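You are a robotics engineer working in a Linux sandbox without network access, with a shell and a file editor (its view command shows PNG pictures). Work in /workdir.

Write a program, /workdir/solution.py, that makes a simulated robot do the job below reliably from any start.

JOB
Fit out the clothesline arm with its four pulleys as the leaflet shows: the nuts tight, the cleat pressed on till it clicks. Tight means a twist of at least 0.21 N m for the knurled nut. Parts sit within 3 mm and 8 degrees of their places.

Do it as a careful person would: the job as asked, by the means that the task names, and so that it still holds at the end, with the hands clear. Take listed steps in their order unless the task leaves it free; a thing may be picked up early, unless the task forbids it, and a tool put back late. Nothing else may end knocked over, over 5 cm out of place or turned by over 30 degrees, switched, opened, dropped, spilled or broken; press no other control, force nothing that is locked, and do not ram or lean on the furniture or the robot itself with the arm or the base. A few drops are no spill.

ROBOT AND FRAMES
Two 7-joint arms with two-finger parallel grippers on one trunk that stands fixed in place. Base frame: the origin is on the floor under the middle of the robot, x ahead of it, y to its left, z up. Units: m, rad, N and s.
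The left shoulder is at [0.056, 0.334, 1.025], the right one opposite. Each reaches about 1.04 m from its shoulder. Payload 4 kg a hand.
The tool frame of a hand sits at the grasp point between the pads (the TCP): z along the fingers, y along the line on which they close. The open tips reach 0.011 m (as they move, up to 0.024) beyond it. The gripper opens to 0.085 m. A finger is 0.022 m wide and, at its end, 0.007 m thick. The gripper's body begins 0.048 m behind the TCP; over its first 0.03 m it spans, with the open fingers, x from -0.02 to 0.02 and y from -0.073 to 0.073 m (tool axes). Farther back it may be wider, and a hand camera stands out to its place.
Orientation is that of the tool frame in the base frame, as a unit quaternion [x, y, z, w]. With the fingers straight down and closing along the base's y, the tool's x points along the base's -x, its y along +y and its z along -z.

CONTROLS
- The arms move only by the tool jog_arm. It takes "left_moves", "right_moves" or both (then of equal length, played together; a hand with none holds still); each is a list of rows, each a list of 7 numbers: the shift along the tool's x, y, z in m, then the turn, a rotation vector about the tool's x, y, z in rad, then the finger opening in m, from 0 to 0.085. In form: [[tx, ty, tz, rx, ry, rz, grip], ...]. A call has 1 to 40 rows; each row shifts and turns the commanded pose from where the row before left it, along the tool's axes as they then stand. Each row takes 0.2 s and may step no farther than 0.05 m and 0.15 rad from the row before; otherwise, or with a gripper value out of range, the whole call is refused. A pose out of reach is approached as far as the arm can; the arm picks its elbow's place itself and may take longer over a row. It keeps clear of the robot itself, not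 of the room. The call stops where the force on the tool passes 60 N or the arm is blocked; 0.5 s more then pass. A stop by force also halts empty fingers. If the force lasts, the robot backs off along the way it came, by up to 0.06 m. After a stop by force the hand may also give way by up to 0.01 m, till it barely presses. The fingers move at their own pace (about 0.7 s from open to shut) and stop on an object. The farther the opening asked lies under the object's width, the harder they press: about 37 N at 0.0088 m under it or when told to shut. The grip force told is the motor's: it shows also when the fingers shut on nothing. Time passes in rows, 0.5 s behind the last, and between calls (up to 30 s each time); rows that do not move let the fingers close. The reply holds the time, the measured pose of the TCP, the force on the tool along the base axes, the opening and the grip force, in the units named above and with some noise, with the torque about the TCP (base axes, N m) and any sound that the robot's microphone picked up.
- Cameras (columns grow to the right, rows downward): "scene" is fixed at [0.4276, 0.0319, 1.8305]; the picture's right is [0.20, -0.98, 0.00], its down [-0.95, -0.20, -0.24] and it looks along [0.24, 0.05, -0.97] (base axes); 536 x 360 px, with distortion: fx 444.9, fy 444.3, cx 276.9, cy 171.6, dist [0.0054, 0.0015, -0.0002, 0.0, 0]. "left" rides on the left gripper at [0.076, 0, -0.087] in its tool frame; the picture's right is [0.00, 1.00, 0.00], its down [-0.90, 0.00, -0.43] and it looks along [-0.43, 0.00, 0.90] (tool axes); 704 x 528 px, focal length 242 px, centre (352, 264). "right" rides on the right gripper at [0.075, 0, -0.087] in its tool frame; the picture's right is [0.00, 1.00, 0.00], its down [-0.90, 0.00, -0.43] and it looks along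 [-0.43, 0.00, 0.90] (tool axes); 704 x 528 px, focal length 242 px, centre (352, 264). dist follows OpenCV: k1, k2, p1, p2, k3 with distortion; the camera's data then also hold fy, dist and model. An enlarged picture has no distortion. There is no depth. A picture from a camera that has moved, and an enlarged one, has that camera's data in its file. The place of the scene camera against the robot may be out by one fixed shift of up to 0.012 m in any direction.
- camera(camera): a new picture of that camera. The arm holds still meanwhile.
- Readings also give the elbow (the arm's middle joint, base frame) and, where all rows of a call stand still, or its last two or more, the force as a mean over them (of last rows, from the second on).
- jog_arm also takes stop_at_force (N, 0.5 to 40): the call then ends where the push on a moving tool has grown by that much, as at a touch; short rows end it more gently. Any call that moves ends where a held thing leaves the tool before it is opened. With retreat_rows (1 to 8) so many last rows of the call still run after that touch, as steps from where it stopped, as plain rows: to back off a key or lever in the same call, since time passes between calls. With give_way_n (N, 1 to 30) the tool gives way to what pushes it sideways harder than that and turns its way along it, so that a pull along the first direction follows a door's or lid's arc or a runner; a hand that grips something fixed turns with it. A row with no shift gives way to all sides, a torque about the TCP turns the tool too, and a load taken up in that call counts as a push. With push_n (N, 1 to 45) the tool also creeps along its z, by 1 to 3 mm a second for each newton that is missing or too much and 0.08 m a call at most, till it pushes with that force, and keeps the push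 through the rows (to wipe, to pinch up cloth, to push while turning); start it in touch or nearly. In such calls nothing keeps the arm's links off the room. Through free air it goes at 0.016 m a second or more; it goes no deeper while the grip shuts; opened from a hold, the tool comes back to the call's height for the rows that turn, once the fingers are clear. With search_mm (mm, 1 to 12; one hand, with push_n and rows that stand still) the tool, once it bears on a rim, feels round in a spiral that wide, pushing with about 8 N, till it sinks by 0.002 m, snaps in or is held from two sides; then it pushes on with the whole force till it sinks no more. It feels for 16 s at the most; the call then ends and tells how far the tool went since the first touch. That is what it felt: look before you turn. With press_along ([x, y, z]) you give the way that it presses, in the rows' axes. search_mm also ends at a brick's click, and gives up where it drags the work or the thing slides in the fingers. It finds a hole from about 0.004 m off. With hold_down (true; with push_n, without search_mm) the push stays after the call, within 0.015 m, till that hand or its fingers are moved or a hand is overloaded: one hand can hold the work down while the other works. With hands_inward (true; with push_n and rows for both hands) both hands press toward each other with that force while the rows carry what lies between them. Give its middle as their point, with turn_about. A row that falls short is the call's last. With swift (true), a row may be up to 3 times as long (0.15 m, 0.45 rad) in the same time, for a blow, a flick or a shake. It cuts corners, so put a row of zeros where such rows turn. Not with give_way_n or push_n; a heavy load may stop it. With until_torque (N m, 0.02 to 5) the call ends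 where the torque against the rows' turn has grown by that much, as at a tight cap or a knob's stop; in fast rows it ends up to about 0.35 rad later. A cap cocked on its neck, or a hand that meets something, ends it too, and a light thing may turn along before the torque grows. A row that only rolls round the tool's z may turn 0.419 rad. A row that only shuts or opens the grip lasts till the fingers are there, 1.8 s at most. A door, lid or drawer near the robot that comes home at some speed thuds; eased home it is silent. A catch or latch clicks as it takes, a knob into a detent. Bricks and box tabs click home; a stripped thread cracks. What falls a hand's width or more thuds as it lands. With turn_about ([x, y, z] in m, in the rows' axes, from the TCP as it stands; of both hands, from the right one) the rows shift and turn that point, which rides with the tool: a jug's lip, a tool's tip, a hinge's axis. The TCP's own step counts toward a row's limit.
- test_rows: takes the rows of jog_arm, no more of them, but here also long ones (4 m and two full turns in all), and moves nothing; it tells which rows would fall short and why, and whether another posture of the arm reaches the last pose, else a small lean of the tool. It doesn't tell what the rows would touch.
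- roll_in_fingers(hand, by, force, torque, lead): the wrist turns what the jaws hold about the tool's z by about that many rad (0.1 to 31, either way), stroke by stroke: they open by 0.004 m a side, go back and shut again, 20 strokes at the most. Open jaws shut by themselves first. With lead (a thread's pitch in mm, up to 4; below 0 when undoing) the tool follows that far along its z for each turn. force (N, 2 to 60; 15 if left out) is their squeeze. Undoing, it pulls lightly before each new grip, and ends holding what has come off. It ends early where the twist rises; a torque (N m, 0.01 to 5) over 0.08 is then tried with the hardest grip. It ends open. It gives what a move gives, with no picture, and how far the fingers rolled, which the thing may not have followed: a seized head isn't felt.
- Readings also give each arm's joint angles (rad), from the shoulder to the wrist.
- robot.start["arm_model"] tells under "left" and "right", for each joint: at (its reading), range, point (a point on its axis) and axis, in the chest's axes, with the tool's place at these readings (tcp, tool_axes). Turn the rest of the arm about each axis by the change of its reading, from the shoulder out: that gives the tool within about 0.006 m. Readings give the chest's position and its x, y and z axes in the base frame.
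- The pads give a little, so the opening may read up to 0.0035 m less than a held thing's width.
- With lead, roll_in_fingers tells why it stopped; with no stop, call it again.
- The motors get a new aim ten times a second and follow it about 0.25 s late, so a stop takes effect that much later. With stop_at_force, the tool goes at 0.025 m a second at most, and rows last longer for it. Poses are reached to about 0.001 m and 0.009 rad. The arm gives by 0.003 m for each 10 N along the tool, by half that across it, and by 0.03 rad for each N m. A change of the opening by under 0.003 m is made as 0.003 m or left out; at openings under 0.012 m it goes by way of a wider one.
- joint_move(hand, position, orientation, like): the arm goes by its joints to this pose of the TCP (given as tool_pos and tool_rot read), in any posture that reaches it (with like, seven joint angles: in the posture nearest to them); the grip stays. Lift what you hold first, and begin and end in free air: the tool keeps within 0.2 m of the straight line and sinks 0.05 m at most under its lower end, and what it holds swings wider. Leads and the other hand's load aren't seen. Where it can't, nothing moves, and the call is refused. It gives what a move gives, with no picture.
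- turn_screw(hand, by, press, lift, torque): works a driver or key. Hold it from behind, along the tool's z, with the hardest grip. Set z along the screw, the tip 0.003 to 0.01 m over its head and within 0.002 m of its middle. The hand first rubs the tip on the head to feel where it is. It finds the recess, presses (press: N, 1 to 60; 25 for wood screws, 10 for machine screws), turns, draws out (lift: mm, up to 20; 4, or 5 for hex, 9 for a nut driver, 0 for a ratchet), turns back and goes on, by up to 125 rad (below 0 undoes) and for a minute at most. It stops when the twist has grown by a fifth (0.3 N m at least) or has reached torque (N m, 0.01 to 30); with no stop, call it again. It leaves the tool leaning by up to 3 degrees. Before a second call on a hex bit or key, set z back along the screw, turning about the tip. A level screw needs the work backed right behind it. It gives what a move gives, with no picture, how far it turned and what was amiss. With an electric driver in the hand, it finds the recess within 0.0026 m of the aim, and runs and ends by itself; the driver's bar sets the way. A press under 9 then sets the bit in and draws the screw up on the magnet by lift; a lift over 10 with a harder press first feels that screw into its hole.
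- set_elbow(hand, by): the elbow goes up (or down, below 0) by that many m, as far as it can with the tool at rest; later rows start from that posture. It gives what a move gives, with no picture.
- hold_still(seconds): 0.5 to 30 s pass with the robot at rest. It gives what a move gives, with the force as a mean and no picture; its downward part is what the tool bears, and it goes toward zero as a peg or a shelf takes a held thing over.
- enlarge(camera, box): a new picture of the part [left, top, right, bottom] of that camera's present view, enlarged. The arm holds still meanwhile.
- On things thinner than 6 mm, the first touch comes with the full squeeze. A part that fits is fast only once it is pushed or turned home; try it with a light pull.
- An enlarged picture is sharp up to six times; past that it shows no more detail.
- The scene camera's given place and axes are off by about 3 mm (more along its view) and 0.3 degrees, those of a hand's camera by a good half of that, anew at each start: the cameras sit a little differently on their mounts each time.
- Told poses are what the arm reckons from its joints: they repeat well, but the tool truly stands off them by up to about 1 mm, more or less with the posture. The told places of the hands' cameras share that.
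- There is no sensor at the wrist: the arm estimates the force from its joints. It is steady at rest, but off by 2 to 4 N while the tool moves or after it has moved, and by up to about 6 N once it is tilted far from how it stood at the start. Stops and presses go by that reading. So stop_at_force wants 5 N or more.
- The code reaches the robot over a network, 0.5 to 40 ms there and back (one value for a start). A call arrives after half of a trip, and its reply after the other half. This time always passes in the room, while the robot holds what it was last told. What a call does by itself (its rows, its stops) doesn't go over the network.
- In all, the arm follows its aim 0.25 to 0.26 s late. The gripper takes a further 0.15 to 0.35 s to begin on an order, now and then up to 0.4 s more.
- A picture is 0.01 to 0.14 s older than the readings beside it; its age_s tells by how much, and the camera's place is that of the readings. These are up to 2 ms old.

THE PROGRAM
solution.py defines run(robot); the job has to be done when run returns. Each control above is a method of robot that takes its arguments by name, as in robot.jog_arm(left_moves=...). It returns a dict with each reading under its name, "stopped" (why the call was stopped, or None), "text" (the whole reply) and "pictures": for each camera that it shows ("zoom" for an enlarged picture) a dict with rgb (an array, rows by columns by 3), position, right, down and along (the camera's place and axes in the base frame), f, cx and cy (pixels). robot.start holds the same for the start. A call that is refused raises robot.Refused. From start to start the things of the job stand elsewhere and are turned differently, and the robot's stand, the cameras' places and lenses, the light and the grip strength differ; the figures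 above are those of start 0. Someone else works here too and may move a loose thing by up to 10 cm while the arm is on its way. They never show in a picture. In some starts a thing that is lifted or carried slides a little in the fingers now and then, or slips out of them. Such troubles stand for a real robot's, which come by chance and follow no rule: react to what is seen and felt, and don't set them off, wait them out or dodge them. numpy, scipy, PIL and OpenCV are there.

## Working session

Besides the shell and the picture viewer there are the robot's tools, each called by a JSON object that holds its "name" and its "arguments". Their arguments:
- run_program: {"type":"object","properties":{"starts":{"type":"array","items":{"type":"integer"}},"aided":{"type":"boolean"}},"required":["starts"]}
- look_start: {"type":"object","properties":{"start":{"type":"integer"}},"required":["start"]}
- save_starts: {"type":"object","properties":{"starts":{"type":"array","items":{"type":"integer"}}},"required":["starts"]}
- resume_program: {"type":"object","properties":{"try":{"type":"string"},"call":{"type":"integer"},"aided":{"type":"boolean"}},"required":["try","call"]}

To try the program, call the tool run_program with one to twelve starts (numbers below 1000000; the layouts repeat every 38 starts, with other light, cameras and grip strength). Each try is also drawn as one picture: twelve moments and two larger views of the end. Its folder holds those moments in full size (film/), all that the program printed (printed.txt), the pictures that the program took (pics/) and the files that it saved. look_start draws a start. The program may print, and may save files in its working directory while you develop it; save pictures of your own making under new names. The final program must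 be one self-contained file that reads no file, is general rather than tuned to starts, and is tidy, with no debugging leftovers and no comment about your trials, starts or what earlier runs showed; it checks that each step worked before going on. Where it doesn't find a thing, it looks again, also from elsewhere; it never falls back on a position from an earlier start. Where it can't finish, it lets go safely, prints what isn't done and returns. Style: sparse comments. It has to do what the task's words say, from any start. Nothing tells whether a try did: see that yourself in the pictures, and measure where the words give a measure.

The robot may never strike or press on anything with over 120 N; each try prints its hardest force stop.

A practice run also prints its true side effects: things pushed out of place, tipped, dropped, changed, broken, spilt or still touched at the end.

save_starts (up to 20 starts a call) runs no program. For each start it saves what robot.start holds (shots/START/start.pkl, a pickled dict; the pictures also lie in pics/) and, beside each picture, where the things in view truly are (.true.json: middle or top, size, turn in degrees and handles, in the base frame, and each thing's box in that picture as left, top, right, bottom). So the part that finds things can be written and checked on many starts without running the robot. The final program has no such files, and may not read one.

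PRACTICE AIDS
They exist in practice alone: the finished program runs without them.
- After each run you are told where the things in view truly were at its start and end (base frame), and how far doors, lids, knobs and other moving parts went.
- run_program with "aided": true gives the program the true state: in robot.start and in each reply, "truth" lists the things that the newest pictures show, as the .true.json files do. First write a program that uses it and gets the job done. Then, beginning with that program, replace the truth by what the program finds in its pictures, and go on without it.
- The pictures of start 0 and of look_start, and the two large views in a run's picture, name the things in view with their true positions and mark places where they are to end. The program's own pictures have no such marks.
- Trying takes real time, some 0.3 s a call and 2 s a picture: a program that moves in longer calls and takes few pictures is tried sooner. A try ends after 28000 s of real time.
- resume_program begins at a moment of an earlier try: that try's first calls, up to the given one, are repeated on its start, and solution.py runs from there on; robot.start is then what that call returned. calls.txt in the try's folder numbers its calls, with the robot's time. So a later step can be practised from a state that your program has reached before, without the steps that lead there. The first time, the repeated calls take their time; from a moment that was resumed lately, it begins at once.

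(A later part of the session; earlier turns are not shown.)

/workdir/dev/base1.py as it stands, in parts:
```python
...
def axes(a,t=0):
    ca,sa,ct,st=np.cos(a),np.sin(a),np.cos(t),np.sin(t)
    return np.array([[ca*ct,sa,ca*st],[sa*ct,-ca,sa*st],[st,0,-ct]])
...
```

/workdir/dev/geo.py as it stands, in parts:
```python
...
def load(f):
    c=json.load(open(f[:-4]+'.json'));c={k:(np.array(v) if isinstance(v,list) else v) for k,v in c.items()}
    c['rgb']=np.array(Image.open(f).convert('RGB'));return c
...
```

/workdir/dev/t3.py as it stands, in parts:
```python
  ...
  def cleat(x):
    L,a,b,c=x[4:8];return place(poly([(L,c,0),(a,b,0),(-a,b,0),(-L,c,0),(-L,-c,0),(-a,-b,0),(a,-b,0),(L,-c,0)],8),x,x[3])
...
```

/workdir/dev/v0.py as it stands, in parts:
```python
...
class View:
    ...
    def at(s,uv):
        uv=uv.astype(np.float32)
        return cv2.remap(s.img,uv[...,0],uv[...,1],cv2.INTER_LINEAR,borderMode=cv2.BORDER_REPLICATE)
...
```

View /tmp/a.png

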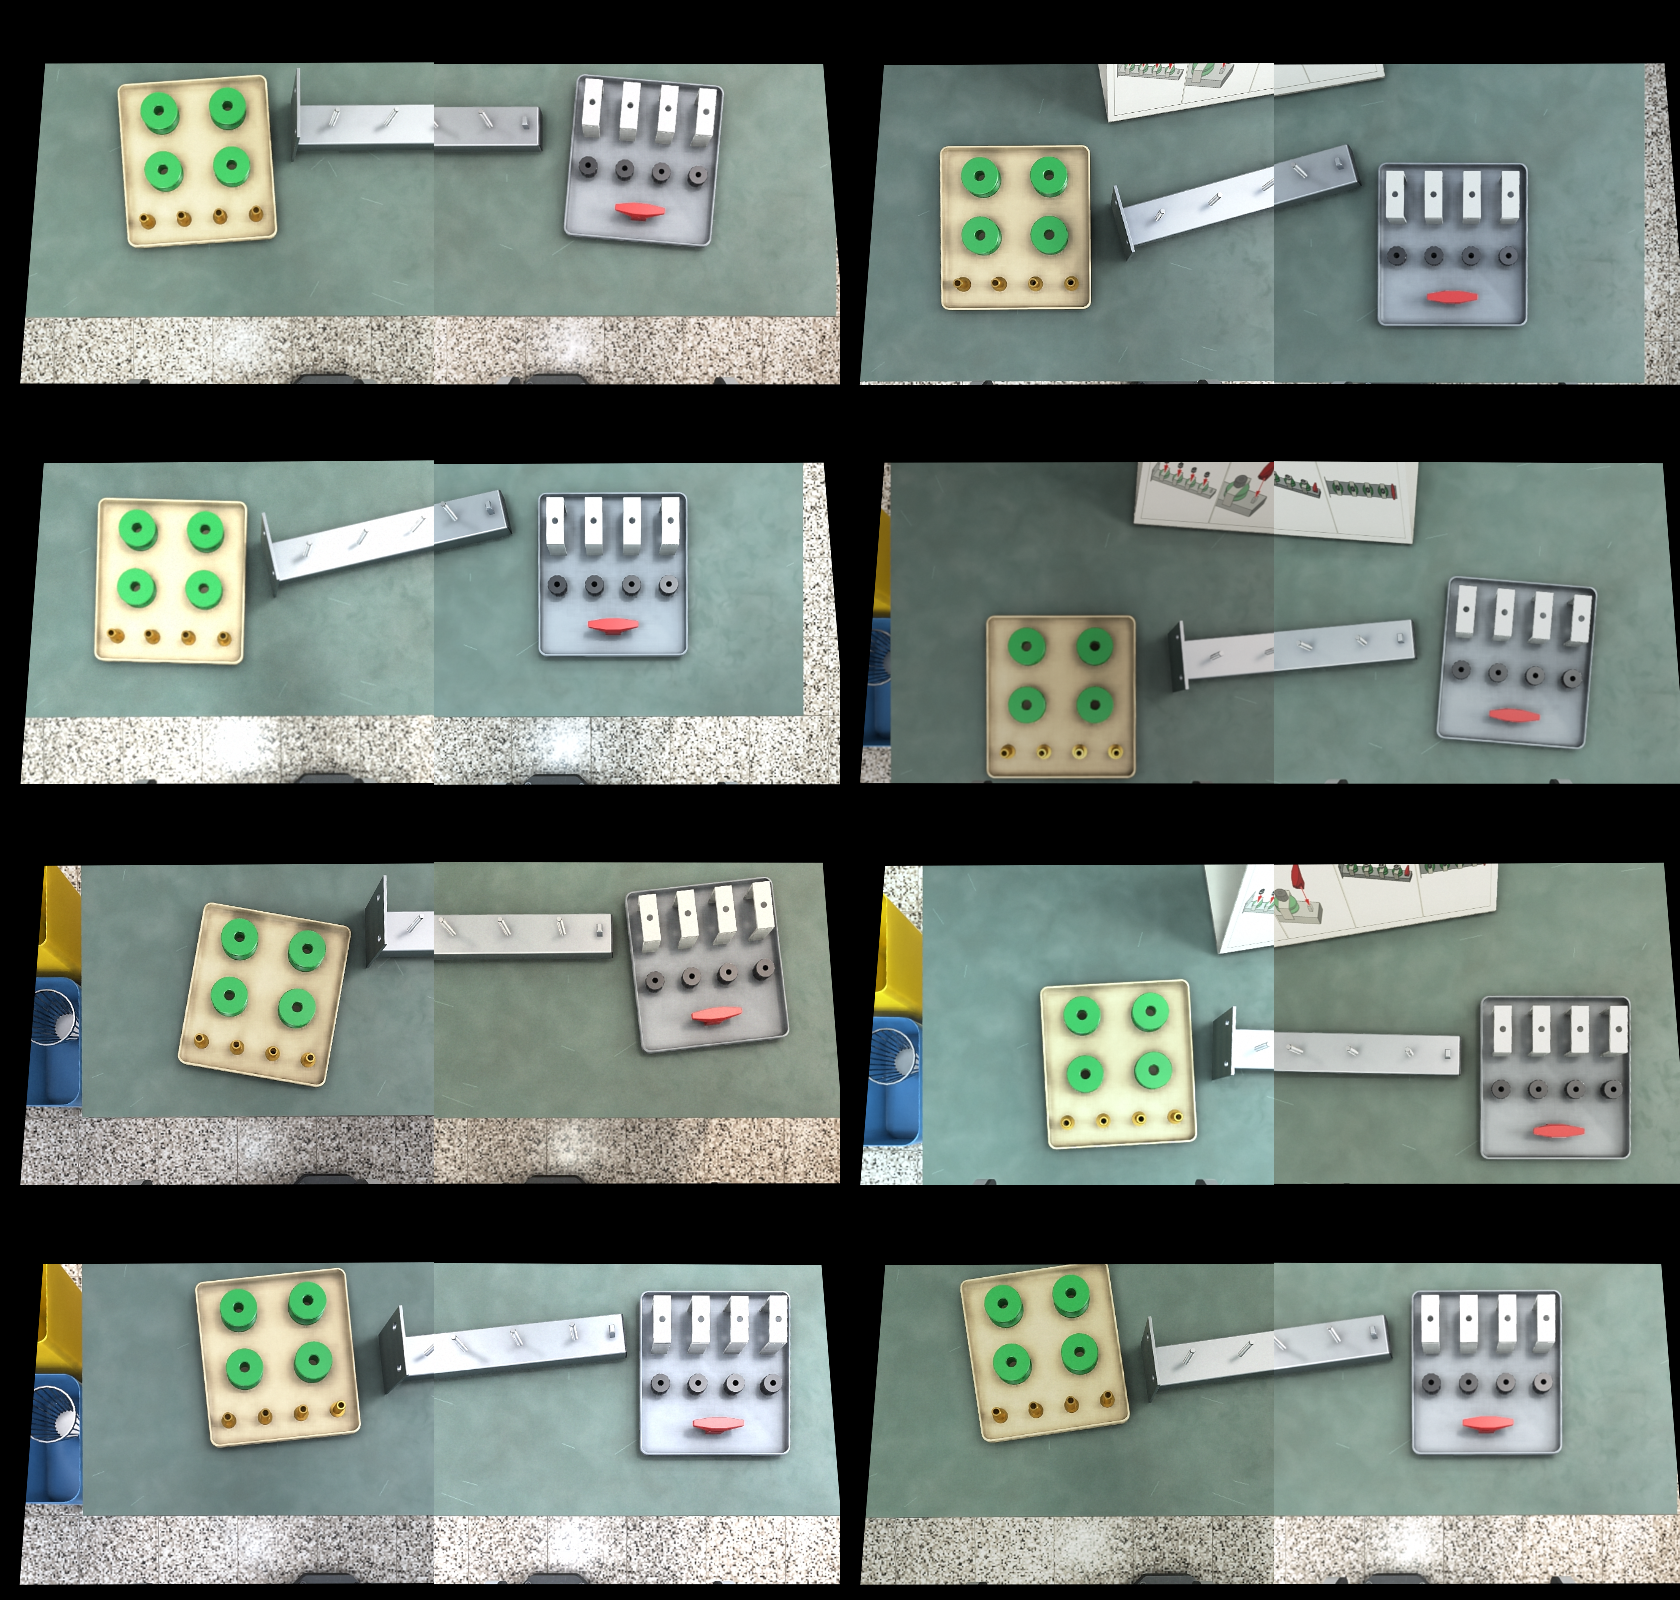

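```bash
cd /workdir/dev; cat > p1_vision.py <<'E'
"""Fits out the clothesline arm: bushes, pulleys, guards, knurled nuts, then the cleat.

The clothesline arm is called the rail here, to tell it from the robot's arms. A thing's
pose is that of the middle of its top face; the jaws close along its y axis.
"""
from dataclasses import dataclass, replace

import cv2
import numpy as np
from scipy.optimize import least_squares
from scipy.spatial.transform import Rotation

MM = 1e-3
UP = np.array([0.0, 0.0, 1.0])
TABLE = 0.740
TRAY_FLOOR = 0.744


def wrap(angle, period=2 * np.pi):
    return (angle + period / 2) % period - period / 2


def turn(vector):
    return Rotation.from_rotvec(vector).as_matrix()


def norm(vector):
    return float(np.linalg.norm(vector))


def flat(vector):
    return np.array([vector[0], vector[1], 0.0])


def at_height(point, z):
    return np.array([point[0], point[1], z])


# ---------------------------------------------------------------- shapes

def ring(radius, z=0.0, x=0.0, count=48):
    """Edge samples as rows of point and tangent; sizes are given in mm."""
    a = np.arange(count) * 2 * np.pi / count
    points = np.c_[x + radius * np.cos(a), radius * np.sin(a), np.full(count, z)]
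    return np.c_[points * MM, -np.sin(a), np.cos(a), np.zeros(count)]


def line(start, end, z=0.0, spacing=1.5):
    start, end = np.array([*start, z], float), np.array([*end, z], float)
    count = max(4, int(norm(end - start) / spacing))
    share = (np.arange(count) + 1.0) / (count + 1)
    tangent = (end - start) / norm(end - start)
    return np.c_[(start + np.outer(share, end - start)) * MM, np.tile(tangent, (count, 1))]


def outline(quarter, z=0.0, spacing=1.5):
    """A polygon that is symmetric about both axes, from its corners in the first quadrant."""
    half = list(quarter) + [(-x, y) for x, y in reversed(quarter)]
    corners = half + [(-x, -y) for x, y in half]
    return np.vstack([line(a, b, z, spacing) for a, b in zip(corners, corners[1:] + corners[:1])])


@dataclass(frozen=True, eq=False)
class Kind:
    name: str
    edges: np.ndarray
    height: float
    half: tuple            # half of the footprint along x and y
    period: float = 0.0    # turn after which it looks the same; 0 for round things
    colour: str = ""
    face: float = 0.0      # a radius on which the top face shows its colour
    width: float = 0.0     # between the jaws
    margin: float = 0.0    # of the open jaws, on each side
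    tips: float = 0.0      # lowest point of the fingers above the foot
    seat: float = 0.0      # top face above the table once it is mounted


BUSH = Kind("bush", np.vstack([ring(4.35), ring(6.2), ring(11, -17)]), 19 * MM,
            (11 * MM, 11 * MM), 0, "brass", 5.3 * MM, 14 * MM, 8 * MM, 4 * MM, 35 * MM)
PULLEY = Kind("pulley", np.vstack([ring(7.35, -1), ring(27, -1, count=96)]), 15 * MM,
              (27 * MM, 27 * MM), 0, "green", 17 * MM, 54 * MM, 5 * MM, 1.5 * MM, 33 * MM)
GUARD = Kind("guard", np.vstack([ring(4.6), outline([(12, 32.5)])]), 29 * MM,
             (12 * MM, 32.5 * MM), np.pi, "grey", 8 * MM, 65 * MM, 4 * MM, 13 * MM, 37.5 * MM)
NUT = Kind("nut", np.vstack([ring(4.35), ring(13.1)]), 16 * MM,
           (14 * MM, 14 * MM), 0, "grey", 9 * MM, 28 * MM, 6 * MM, 4 * MM, 53.5 * MM)
CLEAT = Kind("cleat", outline([(36, 4), (10, 8)]), 24 * MM,
             (36 * MM, 8 * MM), np.pi, "red", 4 * MM, 16 * MM, 7 * MM, 6 * MM, 40 * MM)
PARTS = (BUSH, PULLEY, GUARD, NUT, CLEAT)

STUD = Kind("stud", np.vstack([ring(3), ring(4, -1)]), 47 * MM, (4 * MM, 4 * MM))
PEG = Kind("peg", np.vstack([outline([(3, 5)], 0, 0.5), outline([(4, 6)], -2, 0.5)]), 28 * MM,
           (4 * MM, 6 * MM), np.pi)
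TRAY = Kind("tray", outline([(120, 110)], 0, 4), 12 * MM, (120 * MM, 110 * MM), np.pi)

# The rail's origin is the foot of the stud next to the wall plate; x points to its free end.
PLACES = np.array([0, 80, 160, 240, 295]) * MM
RAIL = Kind("rail", np.vstack([line((-52, 28.5), (311, 28.5), 0, 4), line((-52, -28.5), (311, -28.5), 0, 4),
                               line((311, -28), (311, 28)), line((-54, -45), (-54, 45), 44)]),
            16 * MM, (311 * MM, 29 * MM), 2 * np.pi)


@dataclass(eq=False)
class Thing:
    kind: Kind
    pos: np.ndarray
    rot: np.ndarray
    score: float = 0.0

    @property
    def yaw(self):
        return float(np.arctan2(self.rot[1, 0], self.rot[0, 0]))

    @property
    def foot(self):
        return self.pos - self.kind.height * self.rot[:, 2]

    def point(self, x=0.0, y=0.0, z=0.0):
        return self.pos + self.rot @ (x, y, z)


def upright(kind, pos, yaw=0.0, score=0.0):
    return Thing(kind, np.array(pos, float), turn(yaw * UP), score)


# ---------------------------------------------------------------- vision

class View:
    """A picture with the pose of the camera; the columns of rot are right, down and along."""

    def __init__(self, picture, pos, rot):
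        self.rgb = picture["rgb"]
        self.image = cv2.GaussianBlur(np.sqrt(self.rgb.astype(np.float32) / 255 + 0.01), (0, 0), 0.9)
        self.pos, self.rot = pos, rot
        self.f, self.centre = picture["f"], np.array([picture["cx"], picture["cy"]])
        self.size = np.array(self.rgb.shape[1::-1])

    def project(self, points):
        local = (points - self.pos) @ self.rot
        return self.centre + self.f * local[..., :2] / np.maximum(local[..., 2:], 1e-3)

    def inside(self, pixels, border=3):
        return np.all((pixels > border) & (pixels < self.size - 1 - border), axis=-1)

    def sample(self, pixels):
        pixels = np.clip(pixels, -5, 5000).astype(np.float32)
        return cv2.remap(self.image, pixels[..., 0], pixels[..., 1], cv2.INTER_LINEAR,
                         borderMode=cv2.BORDER_REPLICATE)

    def colour(self, points):
        return np.median(self.sample(self.project(points)[None])[0] ** 2, axis=0)

    def slopes(self, corner, shape, cell, z):
        """Edges on the level z as complex numbers of twice their direction, cell by cell."""
        x, y = (corner[i] + cell * np.arange(shape[i]) for i in (0, 1))
        pixels = self.project(np.stack(np.broadcast_arrays(x[:, None], y[None], z), -1))
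        plan = self.sample(pixels)
        slope = (cv2.Sobel(plan, cv2.CV_32F, 0, 1) + 1j * cv2.Sobel(plan, cv2.CV_32F, 1, 0)) / 8
        seen = self.inside(pixels)
        return (slope ** 2).sum(2) * seen, seen


def match(view, kind, centre, span, cell, yaws=(0.0,), count=1):
    """The best upright poses within span of centre, by how well the picture's edges agree."""
    pad = int(np.linalg.norm(kind.edges[:, :2], axis=1).max() / cell) + 2
    cells = (np.broadcast_to(span, 2) / cell).astype(int)
    shape = [cv2.getOptimalDFTSize(int(n)) for n in 2 * (cells + pad) + 1]
    corner = centre[:2] - (cells + pad) * cell
    levels = np.unique(kind.edges[:, 2])
    spectra = []
    for z in levels:
        field = view.slopes(corner, shape, cell, centre[2] + z)[0]
        strength = np.sqrt(np.abs(field))
        field = field / (strength * (strength + 0.02) + 1e-9)
        spectra.append(np.fft.fft2(field.astype(np.complex64)))
    best = np.full(2 * cells + 1, -1.0)
    best_yaw = np.zeros(best.shape)
    for yaw in yaws:
        total = 0
        for z, spectrum in zip(levels, spectra):
            edges = kind.edges[kind.edges[:, 2] == z]
            points = (edges[:, 0] + 1j * edges[:, 1]) * np.exp(1j * yaw) / cell
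            pattern = np.zeros(shape, np.complex64)
            np.add.at(pattern, (np.rint(points.real).astype(int), np.rint(points.imag).astype(int)),
                      -((edges[:, 3] + 1j * edges[:, 4]) * np.exp(1j * yaw)) ** 2)
            total = total + spectrum * np.conj(np.fft.fft2(pattern))
        score = np.fft.ifft2(total).real[pad:, pad:][:best.shape[0], :best.shape[1]] / len(kind.edges)
        best_yaw[score > best] = yaw
        best = np.maximum(best, score)
    found, apart = [], max(2, int(min(kind.half) / cell))
    for _ in range(count):
        i, j = np.unravel_index(best.argmax(), best.shape)
        pos = [*(corner + cell * (np.array([i, j]) + pad)), centre[2]]
        found.append(upright(kind, pos, best_yaw[i, j], float(best[i, j])))
        best[max(0, i - apart):i + apart + 1, max(0, j - apart):j + apart + 1] = -1
    return found


def right_colour(view, thing):
    kind = thing.kind
    face = view.colour(thing.pos + ring(kind.face / MM)[:, :3] @ thing.rot.T)
    bore = view.colour(thing.pos + ring(2.5)[:, :3] @ thing.rot.T)
    red, green, blue = face
    return {"brass": red > 1.5 * blue and green > 1.25 * blue and red > 0.9 * green,
            "green": green > 1.25 * red and green > 1.1 * blue,
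            "red": red > 1.35 * green and red > 1.35 * blue and green < 1.4 * blue,
            "grey": face.max() < 1.4 * face.min() and bore.sum() < 0.85 * face.sum()}[kind.colour]


def trace(view, points, tangents, reach):
    """For each model point the nearest strong edge across it: pixel, normal and strength."""
    pixels = view.project(points)
    along = view.project(points + 0.1 * MM * tangents) - pixels
    along /= np.linalg.norm(along, axis=1, keepdims=True)
    across = np.c_[along[:, 1], -along[:, 0]]
    width = max(2, int(reach * view.f / norm(points.mean(0) - view.pos)))
    steps = np.arange(-width - 2, width + 3)
    scan = pixels[:, None] + steps[None, :, None] * across[:, None]
    profile = sum(view.sample(scan + k * along[:, None]) for k in (-2, 0, 2)) / 3
    slope = np.linalg.norm(profile[:, 2:] - profile[:, :-2], axis=2)
    middle = slope[:, 1:-1]
    peaks = middle * ((middle >= slope[:, :-2]) & (middle >= slope[:, 2:]))
    index = np.argmax(peaks * np.exp(-0.5 * (steps[2:-2] / width) ** 2), axis=1)
    rows = np.arange(len(points))
    a, b, c = (slope[rows, index + k] for k in range(3))
    offset = steps[index + 2] + np.clip(0.5 * (a - c) / np.minimum(a - 2 * b + c, -1e-6), -1, 1)
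    return pixels + offset[:, None] * across, across, peaks[rows, index]


def in_sight(view, thing, hand):
    """Which edge samples neither the thing itself nor the fingers hide."""
    points = thing.pos + thing.kind.edges[:, :3] @ thing.rot.T
    rays = points[:, None] + np.linspace(0.004, 0.5, 60)[None, :, None] * (view.pos - points)[:, None]
    seen = view.inside(view.project(points), 6)
    if thing.kind in (BUSH, STUD, PEG):
        local = (rays - thing.pos) @ thing.rot
        core = {BUSH: 7.3, STUD: 3.0, PEG: 3.0}[thing.kind] * MM
        seen &= ~np.any((np.hypot(local[..., 0], local[..., 1]) < core) & (local[..., 2] < -0.3 * MM), axis=1)
    if hand is not None:
        seen &= ~np.any(hand.covers(rays), axis=1)
    return seen


def refine(view, thing, loose, hand=None, reaches=(1.0, 0.6, 0.35)):
    """Fits the thing's edges to the picture.

    loose gives how far the pose may be off, along (m) and about (rad) the thing's axes.
    The score of the result is the share of its edges that the picture bears out.
    """
    loose = np.array(loose, float)
    free = loose > 0

    def posed(values):
        change = np.zeros(6)
        change[free] = values * loose[free]
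        return Thing(thing.kind, thing.pos + thing.rot @ change[:3], thing.rot @ turn(change[3:]))

    values, fit = np.zeros(free.sum()), thing
    to_mm = norm(thing.pos - view.pos) / view.f / MM
    for reach in reaches:
        edges = thing.kind.edges[in_sight(view, fit, hand)]
        if len(edges) < 0.3 * len(thing.kind.edges):
            return replace(fit, score=0.0)
        pixels, across, strength = trace(view, fit.pos + edges[:, :3] @ fit.rot.T,
                                         edges[:, 3:] @ fit.rot.T, reach * MM)
        weight = np.minimum(strength / 0.06, 1.0)

        def gaps(values):
            pose = posed(values)
            return to_mm * np.sum((view.project(pose.pos + edges[:, :3] @ pose.rot.T) - pixels) * across, axis=1)

        for _ in range(3):
            trust = weight / np.sqrt(1 + (gaps(values) / (0.3 * reach)) ** 2)
            values = least_squares(lambda v: np.r_[trust * gaps(v), 0.3 * v], values, method="lm").x
        fit = posed(values)
    close = np.abs(gaps(values)) < max(0.2, 0.8 * to_mm)
    fit.score = float(np.mean(close & (strength > 0.018)))
    return fit


def all_yaws(kind, step):
    return np.arange(0, kind.period, step) if kind.period else (0.0,)


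def scan_parts(view, kind, centre, span):
    """Upright parts of one kind in a picture from high up."""
    top = at_height(centre, TRAY_FLOOR - 1 * MM + kind.height)
    found = match(view, kind, top, span, 1 * MM, all_yaws(kind, np.radians(4)), count=12)
    return [thing for thing in found if thing.score > 0.25 and right_colour(view, thing)]
E
cat > t5.py <<'E'
import pickle,sys,glob,time
from p1_vision import *
from v0 import sheet
np.set_printoptions(precision=2,suppress=True,linewidth=200)
M=np.array([[0,-.9026,-.4304],[1,0,0],[0,-.4304,.9026]])
def view(e): return View(e['pic'],e['p']+e['R']@[.0755,0,-.087],e['R']@M)
for s in (1,3,6,7,9,10,11,14,15,17,18,19):
    log=pickle.load(open(f'../runs/006_start{s}/log.pkl','rb'))
    t0=time.time();txt=''
    for e in log:
        if e['tag']!='mid': continue
        v=view(e);c=np.array([0.61,e['p'][1],0]);span=(0.25,0.37)
        for k in PARTS:
            top=at_height(c,TRAY_FLOOR-MM+k.height)
            f=match(v,k,top,span,MM,all_yaws(k,np.radians(4)),count=12)
            good=[round(t.score*100) for t in f if right_colour(v,t)][:6];bad=[round(t.score*100) for t in f if not right_colour(v,t)][:1]
            if (e['side']=='left')==(k in(BUSH,PULLEY)): txt+=f' {k.name} {good} x{bad}'
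            elif good and good[0]>15: txt+=f' (wrong side {k.name} {good[:2]})'
        tr=match(v,TRAY,at_height(c,TABLE+TRAY.height),span,2*MM,all_yaws(TRAY,np.radians(1.5)),count=2)
        txt+=f' tray {[round(t.score*100) for t in tr]}'
    print(s,txt,round(time.time()-t0,1))
E
python3 t5.py
```

```text
1  bush [73, 72, 68, 66] x[46] pulley [81, 80, 80, 80] x[27] (wrong side nut [46, 38]) tray [79, 39] guard [88, 87, 86, 86, 38, 37] x[45] nut [78, 78, 76, 75, 59, 58] x[33] cleat [79, 61, 58] x[68] tray [79, 36] 5.3
3  bush [77, 76, 75, 74] x[41] pulley [83, 83, 81, 80] x[26] (wrong side guard [35]) (wrong side nut [49, 38]) tray [83, 38] guard [88, 87, 87, 86, 39] x[45] nut [81, 78, 77, 76, 59, 58] x[35] cleat [78, 62] x[62] tray [75, 35] 6.9
6  bush [78, 76, 74, 72] x[48] pulley [81, 81, 80, 78] x[29] (wrong side nut [44, 35]) tray [85, 31] guard [86, 85, 84, 84, 43, 40] x[42] nut [74, 73, 70, 66, 58, 58] x[31] cleat [75] x[56] tray [79, 30] 5.8
7  bush [79, 77, 74, 72, 49] x[39] pulley [82, 82, 79, 79] x[31] (wrong side nut [35]) tray [83, 37] guard [84, 84, 84, 84, 43, 43] x[41] nut [69, 68, 64, 64, 58, 58] x[34] cleat [73] x[58] tray [86, 32] 4.6
9  bush [76, 75, 73, 69] x[39] pulley [82, 82, 82, 81] x[30] (wrong side guard [38, 32]) (wrong side nut [48, 48]) tray [88, 38] guard [87, 86, 86, 86, 40, 39] x[45] nut [82, 82, 77, 75, 58, 58] x[36] cleat [79, 60, 59] x[63] tray [81, 34] 4.6
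10  bush [74, 71, 69, 69] x[52] pulley [79, 78, 78, 76] x[34] (wrong side guard [37, 32]) (wrong side nut [42, 42]) tray [87, 38] guard [87, 86, 86, 86, 42, 41] x[43] nut [69, 66, 65, 61, 59, 59] x[43] cleat [76, 56, 54] x[59] tray [83, 42] 5.7
11  bush [71, 66, 64, 63] x[58] pulley [78, 77, 77, 76] x[34] (wrong side guard [32, 31]) (wrong side nut [36, 35]) tray [86, 35] guard [85, 85, 84, 83, 40, 37] x[43] nut [70, 69, 69, 65, 57, 56] x[35] cleat [74, 52, 51] x[61] tray [76, 36] 5.7
14  bush [71, 71, 70, 62, 39] x[49] pulley [77, 72, 72, 72] x[26] tray [84, 40] guard [86, 85, 83, 81, 51, 46] x[45] nut [67, 65, 63, 63, 57, 57] x[35] cleat [76, 60, 56, 52] x[71] tray [78, 35] 4.8
15  bush [78, 78, 76, 69] x[44] pulley [81, 80, 79, 79] x[29] (wrong side guard [38]) (wrong side nut [34, 33]) tray [84, 39] guard [87, 87, 87, 86, 43, 42] x[41] nut [76, 76, 75, 68, 58, 57] x[36] cleat [76] x[63] tray [74, 36] 4.6
17  bush [75, 74, 74, 73] x[58] pulley [82, 82, 81, 81] x[33] (wrong side guard [33]) tray [86, 30] guard [86, 85, 85, 85, 45, 42] x[40] nut [75, 71, 68, 65, 58, 57] x[34] cleat [71, 54, 52] x[55] tray [84, 37] 4.9
18  bush [79, 77, 76, 70] x[39] pulley [84, 83, 83, 82] x[33] (wrong side nut [39, 35]) tray [85, 33] guard [83, 83, 79, 78, 46, 44] x[41] nut [82, 81, 78, 77, 56, 53] x[38] cleat [] x[75] tray [87, 40] 4.8
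19  bush [77, 77, 77, 76] x[40] pulley [83, 83, 83, 83] x[28] (wrong side guard [33]) (wrong side nut [35]) tray [79, 34] guard [84, 83, 83, 83, 40, 40] x[46] nut [80, 79, 76, 74, 58, 57] x[35] cleat [77] x[66] tray [87, 37] 4.2
```

```bash
cd /workdir; ls; ls dev runs; cat dev/p1_vision.py
```

```text
dev
mont.py
pics
runs
shots
solution.py
start0
dev:
base0.py
base1.py
e1.py
e2.py
e3.py
e4.py
geo.py
p1_vision.py
t1.py
t2.py
t3.py
t4.py
t5.py
v0.py

runs:
002_start0
003_start0
004_start0
005_start0
006_start1
006_start10
006_start11
006_start14
006_start15
006_start17
006_start18
006_start19
006_start3
006_start6
006_start7
006_start9
"""Fits out the clothesline arm: bushes, pulleys, guards, knurled nuts, then the cleat.

The clothesline arm is called the rail here, to tell it from the robot's arms. A thing's
pose is that of the middle of its top face; the jaws close along its y axis.
"""
from dataclasses import dataclass, replace

import cv2
import numpy as np
from scipy.optimize import least_squares
from scipy.spatial.transform import Rotation

MM = 1e-3
UP = np.array([0.0, 0.0, 1.0])
TABLE = 0.740
TRAY_FLOOR = 0.744


def wrap(angle, period=2 * np.pi):
    return (angle + period / 2) % period - period / 2


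def turn(vector):
    return Rotation.from_rotvec(vector).as_matrix()


def norm(vector):
    return float(np.linalg.norm(vector))


def flat(vector):
    return np.array([vector[0], vector[1], 0.0])


def at_height(point, z):
    return np.array([point[0], point[1], z])


# ---------------------------------------------------------------- shapes

def ring(radius, z=0.0, x=0.0, count=48):
    """Edge samples as rows of point and tangent; sizes are given in mm."""
    a = np.arange(count) * 2 * np.pi / count
    points = np.c_[x + radius * np.cos(a), radius * np.sin(a), np.full(count, z)]
    return np.c_[points * MM, -np.sin(a), np.cos(a), np.zeros(count)]


def line(start, end, z=0.0, spacing=1.5):
    start, end = np.array([*start, z], float), np.array([*end, z], float)
    count = max(4, int(norm(end - start) / spacing))
    share = (np.arange(count) + 1.0) / (count + 1)
    tangent = (end - start) / norm(end - start)
    return np.c_[(start + np.outer(share, end - start)) * MM, np.tile(tangent, (count, 1))]


def outline(quarter, z=0.0, spacing=1.5):
    """A polygon that is symmetric about both axes, from its corners in the first quadrant."""
    half = list(quarter) + [(-x, y) for x, y in reversed(quarter)]
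    corners = half + [(-x, -y) for x, y in half]
    return np.vstack([line(a, b, z, spacing) for a, b in zip(corners, corners[1:] + corners[:1])])


@dataclass(frozen=True, eq=False)
class Kind:
    name: str
    edges: np.ndarray
    height: float
    half: tuple            # half of the footprint along x and y
    period: float = 0.0    # turn after which it looks the same; 0 for round things
    colour: str = ""
    face: float = 0.0      # a radius on which the top face shows its colour
    width: float = 0.0     # between the jaws
    margin: float = 0.0    # of the open jaws, on each side
    tips: float = 0.0      # lowest point of the fingers above the foot
    seat: float = 0.0      # top face above the table once it is mounted


BUSH = Kind("bush", np.vstack([ring(4.35), ring(6.2), ring(11, -17)]), 19 * MM,
            (11 * MM, 11 * MM), 0, "brass", 5.3 * MM, 14 * MM, 8 * MM, 4 * MM, 35 * MM)
PULLEY = Kind("pulley", np.vstack([ring(7.35, -1), ring(27, -1, count=96)]), 15 * MM,
              (27 * MM, 27 * MM), 0, "green", 17 * MM, 54 * MM, 5 * MM, 1.5 * MM, 33 * MM)
GUARD = Kind("guard", np.vstack([ring(4.6), outline([(12, 32.5)])]), 29 * MM,
             (12 * MM, 32.5 * MM), np.pi, "grey", 8 * MM, 65 * MM, 4 * MM, 13 * MM, 37.5 * MM)
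NUT = Kind("nut", np.vstack([ring(4.35), ring(13.1)]), 16 * MM,
           (14 * MM, 14 * MM), 0, "grey", 9 * MM, 28 * MM, 6 * MM, 4 * MM, 53.5 * MM)
CLEAT = Kind("cleat", outline([(36, 4), (10, 8)]), 24 * MM,
             (36 * MM, 8 * MM), np.pi, "red", 4 * MM, 16 * MM, 7 * MM, 6 * MM, 40 * MM)
PARTS = (BUSH, PULLEY, GUARD, NUT, CLEAT)

STUD = Kind("stud", np.vstack([ring(3), ring(4, -1)]), 47 * MM, (4 * MM, 4 * MM))
PEG = Kind("peg", np.vstack([outline([(3, 5)], 0, 0.5), outline([(4, 6)], -2, 0.5)]), 28 * MM,
           (4 * MM, 6 * MM), np.pi)
TRAY = Kind("tray", outline([(120, 110)], 0, 4), 12 * MM, (120 * MM, 110 * MM), np.pi)

# The rail's origin is the foot of the stud next to the wall plate; x points to its free end.
PLACES = np.array([0, 80, 160, 240, 295]) * MM
RAIL = Kind("rail", np.vstack([line((-52, 28.5), (311, 28.5), 0, 4), line((-52, -28.5), (311, -28.5), 0, 4),
                               line((311, -28), (311, 28)), line((-54, -45), (-54, 45), 44)]),
            16 * MM, (311 * MM, 29 * MM), 2 * np.pi)


@dataclass(eq=False)
class Thing:
    kind: Kind
    pos: np.ndarray
    rot: np.ndarray
    score: float = 0.0

    @property
    def yaw(self):
        return float(np.arctan2(self.rot[1, 0], self.rot[0, 0]))

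    @property
    def foot(self):
        return self.pos - self.kind.height * self.rot[:, 2]

    def point(self, x=0.0, y=0.0, z=0.0):
        return self.pos + self.rot @ (x, y, z)


def upright(kind, pos, yaw=0.0, score=0.0):
    return Thing(kind, np.array(pos, float), turn(yaw * UP), score)


# ---------------------------------------------------------------- vision

class View:
    """A picture with the pose of the camera; the columns of rot are right, down and along."""

    def __init__(self, picture, pos, rot):
        self.rgb = picture["rgb"]
        self.image = cv2.GaussianBlur(np.sqrt(self.rgb.astype(np.float32) / 255 + 0.01), (0, 0), 0.9)
        self.pos, self.rot = pos, rot
        self.f, self.centre = picture["f"], np.array([picture["cx"], picture["cy"]])
        self.size = np.array(self.rgb.shape[1::-1])

    def project(self, points):
        local = (points - self.pos) @ self.rot
        return self.centre + self.f * local[..., :2] / np.maximum(local[..., 2:], 1e-3)

    def inside(self, pixels, border=3):
        return np.all((pixels > border) & (pixels < self.size - 1 - border), axis=-1)

    def sample(self, pixels):
        pixels = np.clip(pixels, -5, 5000).astype(np.float32)
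        return cv2.remap(self.image, pixels[..., 0], pixels[..., 1], cv2.INTER_LINEAR,
                         borderMode=cv2.BORDER_REPLICATE)

    def colour(self, points):
        return np.median(self.sample(self.project(points)[None])[0] ** 2, axis=0)

    def slopes(self, corner, shape, cell, z):
        """Edges on the level z as complex numbers of twice their direction, cell by cell."""
        x, y = (corner[i] + cell * np.arange(shape[i]) for i in (0, 1))
        pixels = self.project(np.stack(np.broadcast_arrays(x[:, None], y[None], z), -1))
        plan = self.sample(pixels)
        slope = (cv2.Sobel(plan, cv2.CV_32F, 0, 1) + 1j * cv2.Sobel(plan, cv2.CV_32F, 1, 0)) / 8
        seen = self.inside(pixels)
        return (slope ** 2).sum(2) * seen, seen


def match(view, kind, centre, span, cell, yaws=(0.0,), count=1):
    """The best upright poses within span of centre, by how well the picture's edges agree."""
    pad = int(np.linalg.norm(kind.edges[:, :2], axis=1).max() / cell) + 2
    cells = (np.broadcast_to(span, 2) / cell).astype(int)
    shape = [cv2.getOptimalDFTSize(int(n)) for n in 2 * (cells + pad) + 1]
    corner = centre[:2] - (cells + pad) * cell
    levels = np.unique(kind.edges[:, 2])
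    spectra = []
    for z in levels:
        field = view.slopes(corner, shape, cell, centre[2] + z)[0]
        strength = np.sqrt(np.abs(field))
        field = field / (strength * (strength + 0.02) + 1e-9)
        spectra.append(np.fft.fft2(field.astype(np.complex64)))
    best = np.full(2 * cells + 1, -1.0)
    best_yaw = np.zeros(best.shape)
    for yaw in yaws:
        total = 0
        for z, spectrum in zip(levels, spectra):
            edges = kind.edges[kind.edges[:, 2] == z]
            points = (edges[:, 0] + 1j * edges[:, 1]) * np.exp(1j * yaw) / cell
            pattern = np.zeros(shape, np.complex64)
            np.add.at(pattern, (np.rint(points.real).astype(int), np.rint(points.imag).astype(int)),
                      -((edges[:, 3] + 1j * edges[:, 4]) * np.exp(1j * yaw)) ** 2)
            total = total + spectrum * np.conj(np.fft.fft2(pattern))
        score = np.fft.ifft2(total).real[pad:, pad:][:best.shape[0], :best.shape[1]] / len(kind.edges)
        best_yaw[score > best] = yaw
        best = np.maximum(best, score)
    found, apart = [], max(2, int(min(kind.half) / cell))
    for _ in range(count):
        i, j = np.unravel_index(best.argmax(), best.shape)
        pos = [*(corner + cell * (np.array([i, j]) + pad)), centre[2]]
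        found.append(upright(kind, pos, best_yaw[i, j], float(best[i, j])))
        best[max(0, i - apart):i + apart + 1, max(0, j - apart):j + apart + 1] = -1
    return found


def right_colour(view, thing):
    kind = thing.kind
    face = view.colour(thing.pos + ring(kind.face / MM)[:, :3] @ thing.rot.T)
    bore = view.colour(thing.pos + ring(2.5)[:, :3] @ thing.rot.T)
    red, green, blue = face
    return {"brass": red > 1.5 * blue and green > 1.25 * blue and red > 0.9 * green,
            "green": green > 1.25 * red and green > 1.1 * blue,
            "red": red > 1.35 * green and red > 1.35 * blue and green < 1.4 * blue,
            "grey": face.max() < 1.4 * face.min() and bore.sum() < 0.85 * face.sum()}[kind.colour]


def trace(view, points, tangents, reach):
    """For each model point the nearest strong edge across it: pixel, normal and strength."""
    pixels = view.project(points)
    along = view.project(points + 0.1 * MM * tangents) - pixels
    along /= np.linalg.norm(along, axis=1, keepdims=True)
    across = np.c_[along[:, 1], -along[:, 0]]
    width = max(2, int(reach * view.f / norm(points.mean(0) - view.pos)))
    steps = np.arange(-width - 2, width + 3)
    scan = pixels[:, None] + steps[None, :, None] * across[:, None]
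    profile = sum(view.sample(scan + k * along[:, None]) for k in (-2, 0, 2)) / 3
    slope = np.linalg.norm(profile[:, 2:] - profile[:, :-2], axis=2)
    middle = slope[:, 1:-1]
    peaks = middle * ((middle >= slope[:, :-2]) & (middle >= slope[:, 2:]))
    index = np.argmax(peaks * np.exp(-0.5 * (steps[2:-2] / width) ** 2), axis=1)
    rows = np.arange(len(points))
    a, b, c = (slope[rows, index + k] for k in range(3))
    offset = steps[index + 2] + np.clip(0.5 * (a - c) / np.minimum(a - 2 * b + c, -1e-6), -1, 1)
    return pixels + offset[:, None] * across, across, peaks[rows, index]


def in_sight(view, thing, hand):
    """Which edge samples neither the thing itself nor the fingers hide."""
    points = thing.pos + thing.kind.edges[:, :3] @ thing.rot.T
    rays = points[:, None] + np.linspace(0.004, 0.5, 60)[None, :, None] * (view.pos - points)[:, None]
    seen = view.inside(view.project(points), 6)
    if thing.kind in (BUSH, STUD, PEG):
        local = (rays - thing.pos) @ thing.rot
        core = {BUSH: 7.3, STUD: 3.0, PEG: 3.0}[thing.kind] * MM
        seen &= ~np.any((np.hypot(local[..., 0], local[..., 1]) < core) & (local[..., 2] < -0.3 * MM), axis=1)
    if hand is not None:
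        seen &= ~np.any(hand.covers(rays), axis=1)
    return seen


def refine(view, thing, loose, hand=None, reaches=(1.0, 0.6, 0.35)):
    """Fits the thing's edges to the picture.

    loose gives how far the pose may be off, along (m) and about (rad) the thing's axes.
    The score of the result is the share of its edges that the picture bears out.
    """
    loose = np.array(loose, float)
    free = loose > 0

    def posed(values):
        change = np.zeros(6)
        change[free] = values * loose[free]
        return Thing(thing.kind, thing.pos + thing.rot @ change[:3], thing.rot @ turn(change[3:]))

    values, fit = np.zeros(free.sum()), thing
    to_mm = norm(thing.pos - view.pos) / view.f / MM
    for reach in reaches:
        edges = thing.kind.edges[in_sight(view, fit, hand)]
        if len(edges) < 0.3 * len(thing.kind.edges):
            return replace(fit, score=0.0)
        pixels, across, strength = trace(view, fit.pos + edges[:, :3] @ fit.rot.T,
                                         edges[:, 3:] @ fit.rot.T, reach * MM)
        weight = np.minimum(strength / 0.06, 1.0)

        def gaps(values):
            pose = posed(values)
            return to_mm * np.sum((view.project(pose.pos + edges[:, :3] @ pose.rot.T) - pixels) * across, axis=1)

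        for _ in range(3):
            trust = weight / np.sqrt(1 + (gaps(values) / (0.3 * reach)) ** 2)
            values = least_squares(lambda v: np.r_[trust * gaps(v), 0.3 * v], values, method="lm").x
        fit = posed(values)
    close = np.abs(gaps(values)) < max(0.2, 0.8 * to_mm)
    fit.score = float(np.mean(close & (strength > 0.018)))
    return fit


def all_yaws(kind, step):
    return np.arange(0, kind.period, step) if kind.period else (0.0,)


def scan_parts(view, kind, centre, span):
    """Upright parts of one kind in a picture from high up."""
    top = at_height(centre, TRAY_FLOOR - 1 * MM + kind.height)
    found = match(view, kind, top, span, 1 * MM, all_yaws(kind, np.radians(4)), count=12)
    return [thing for thing in found if thing.score > 0.25 and right_colour(view, thing)]
```

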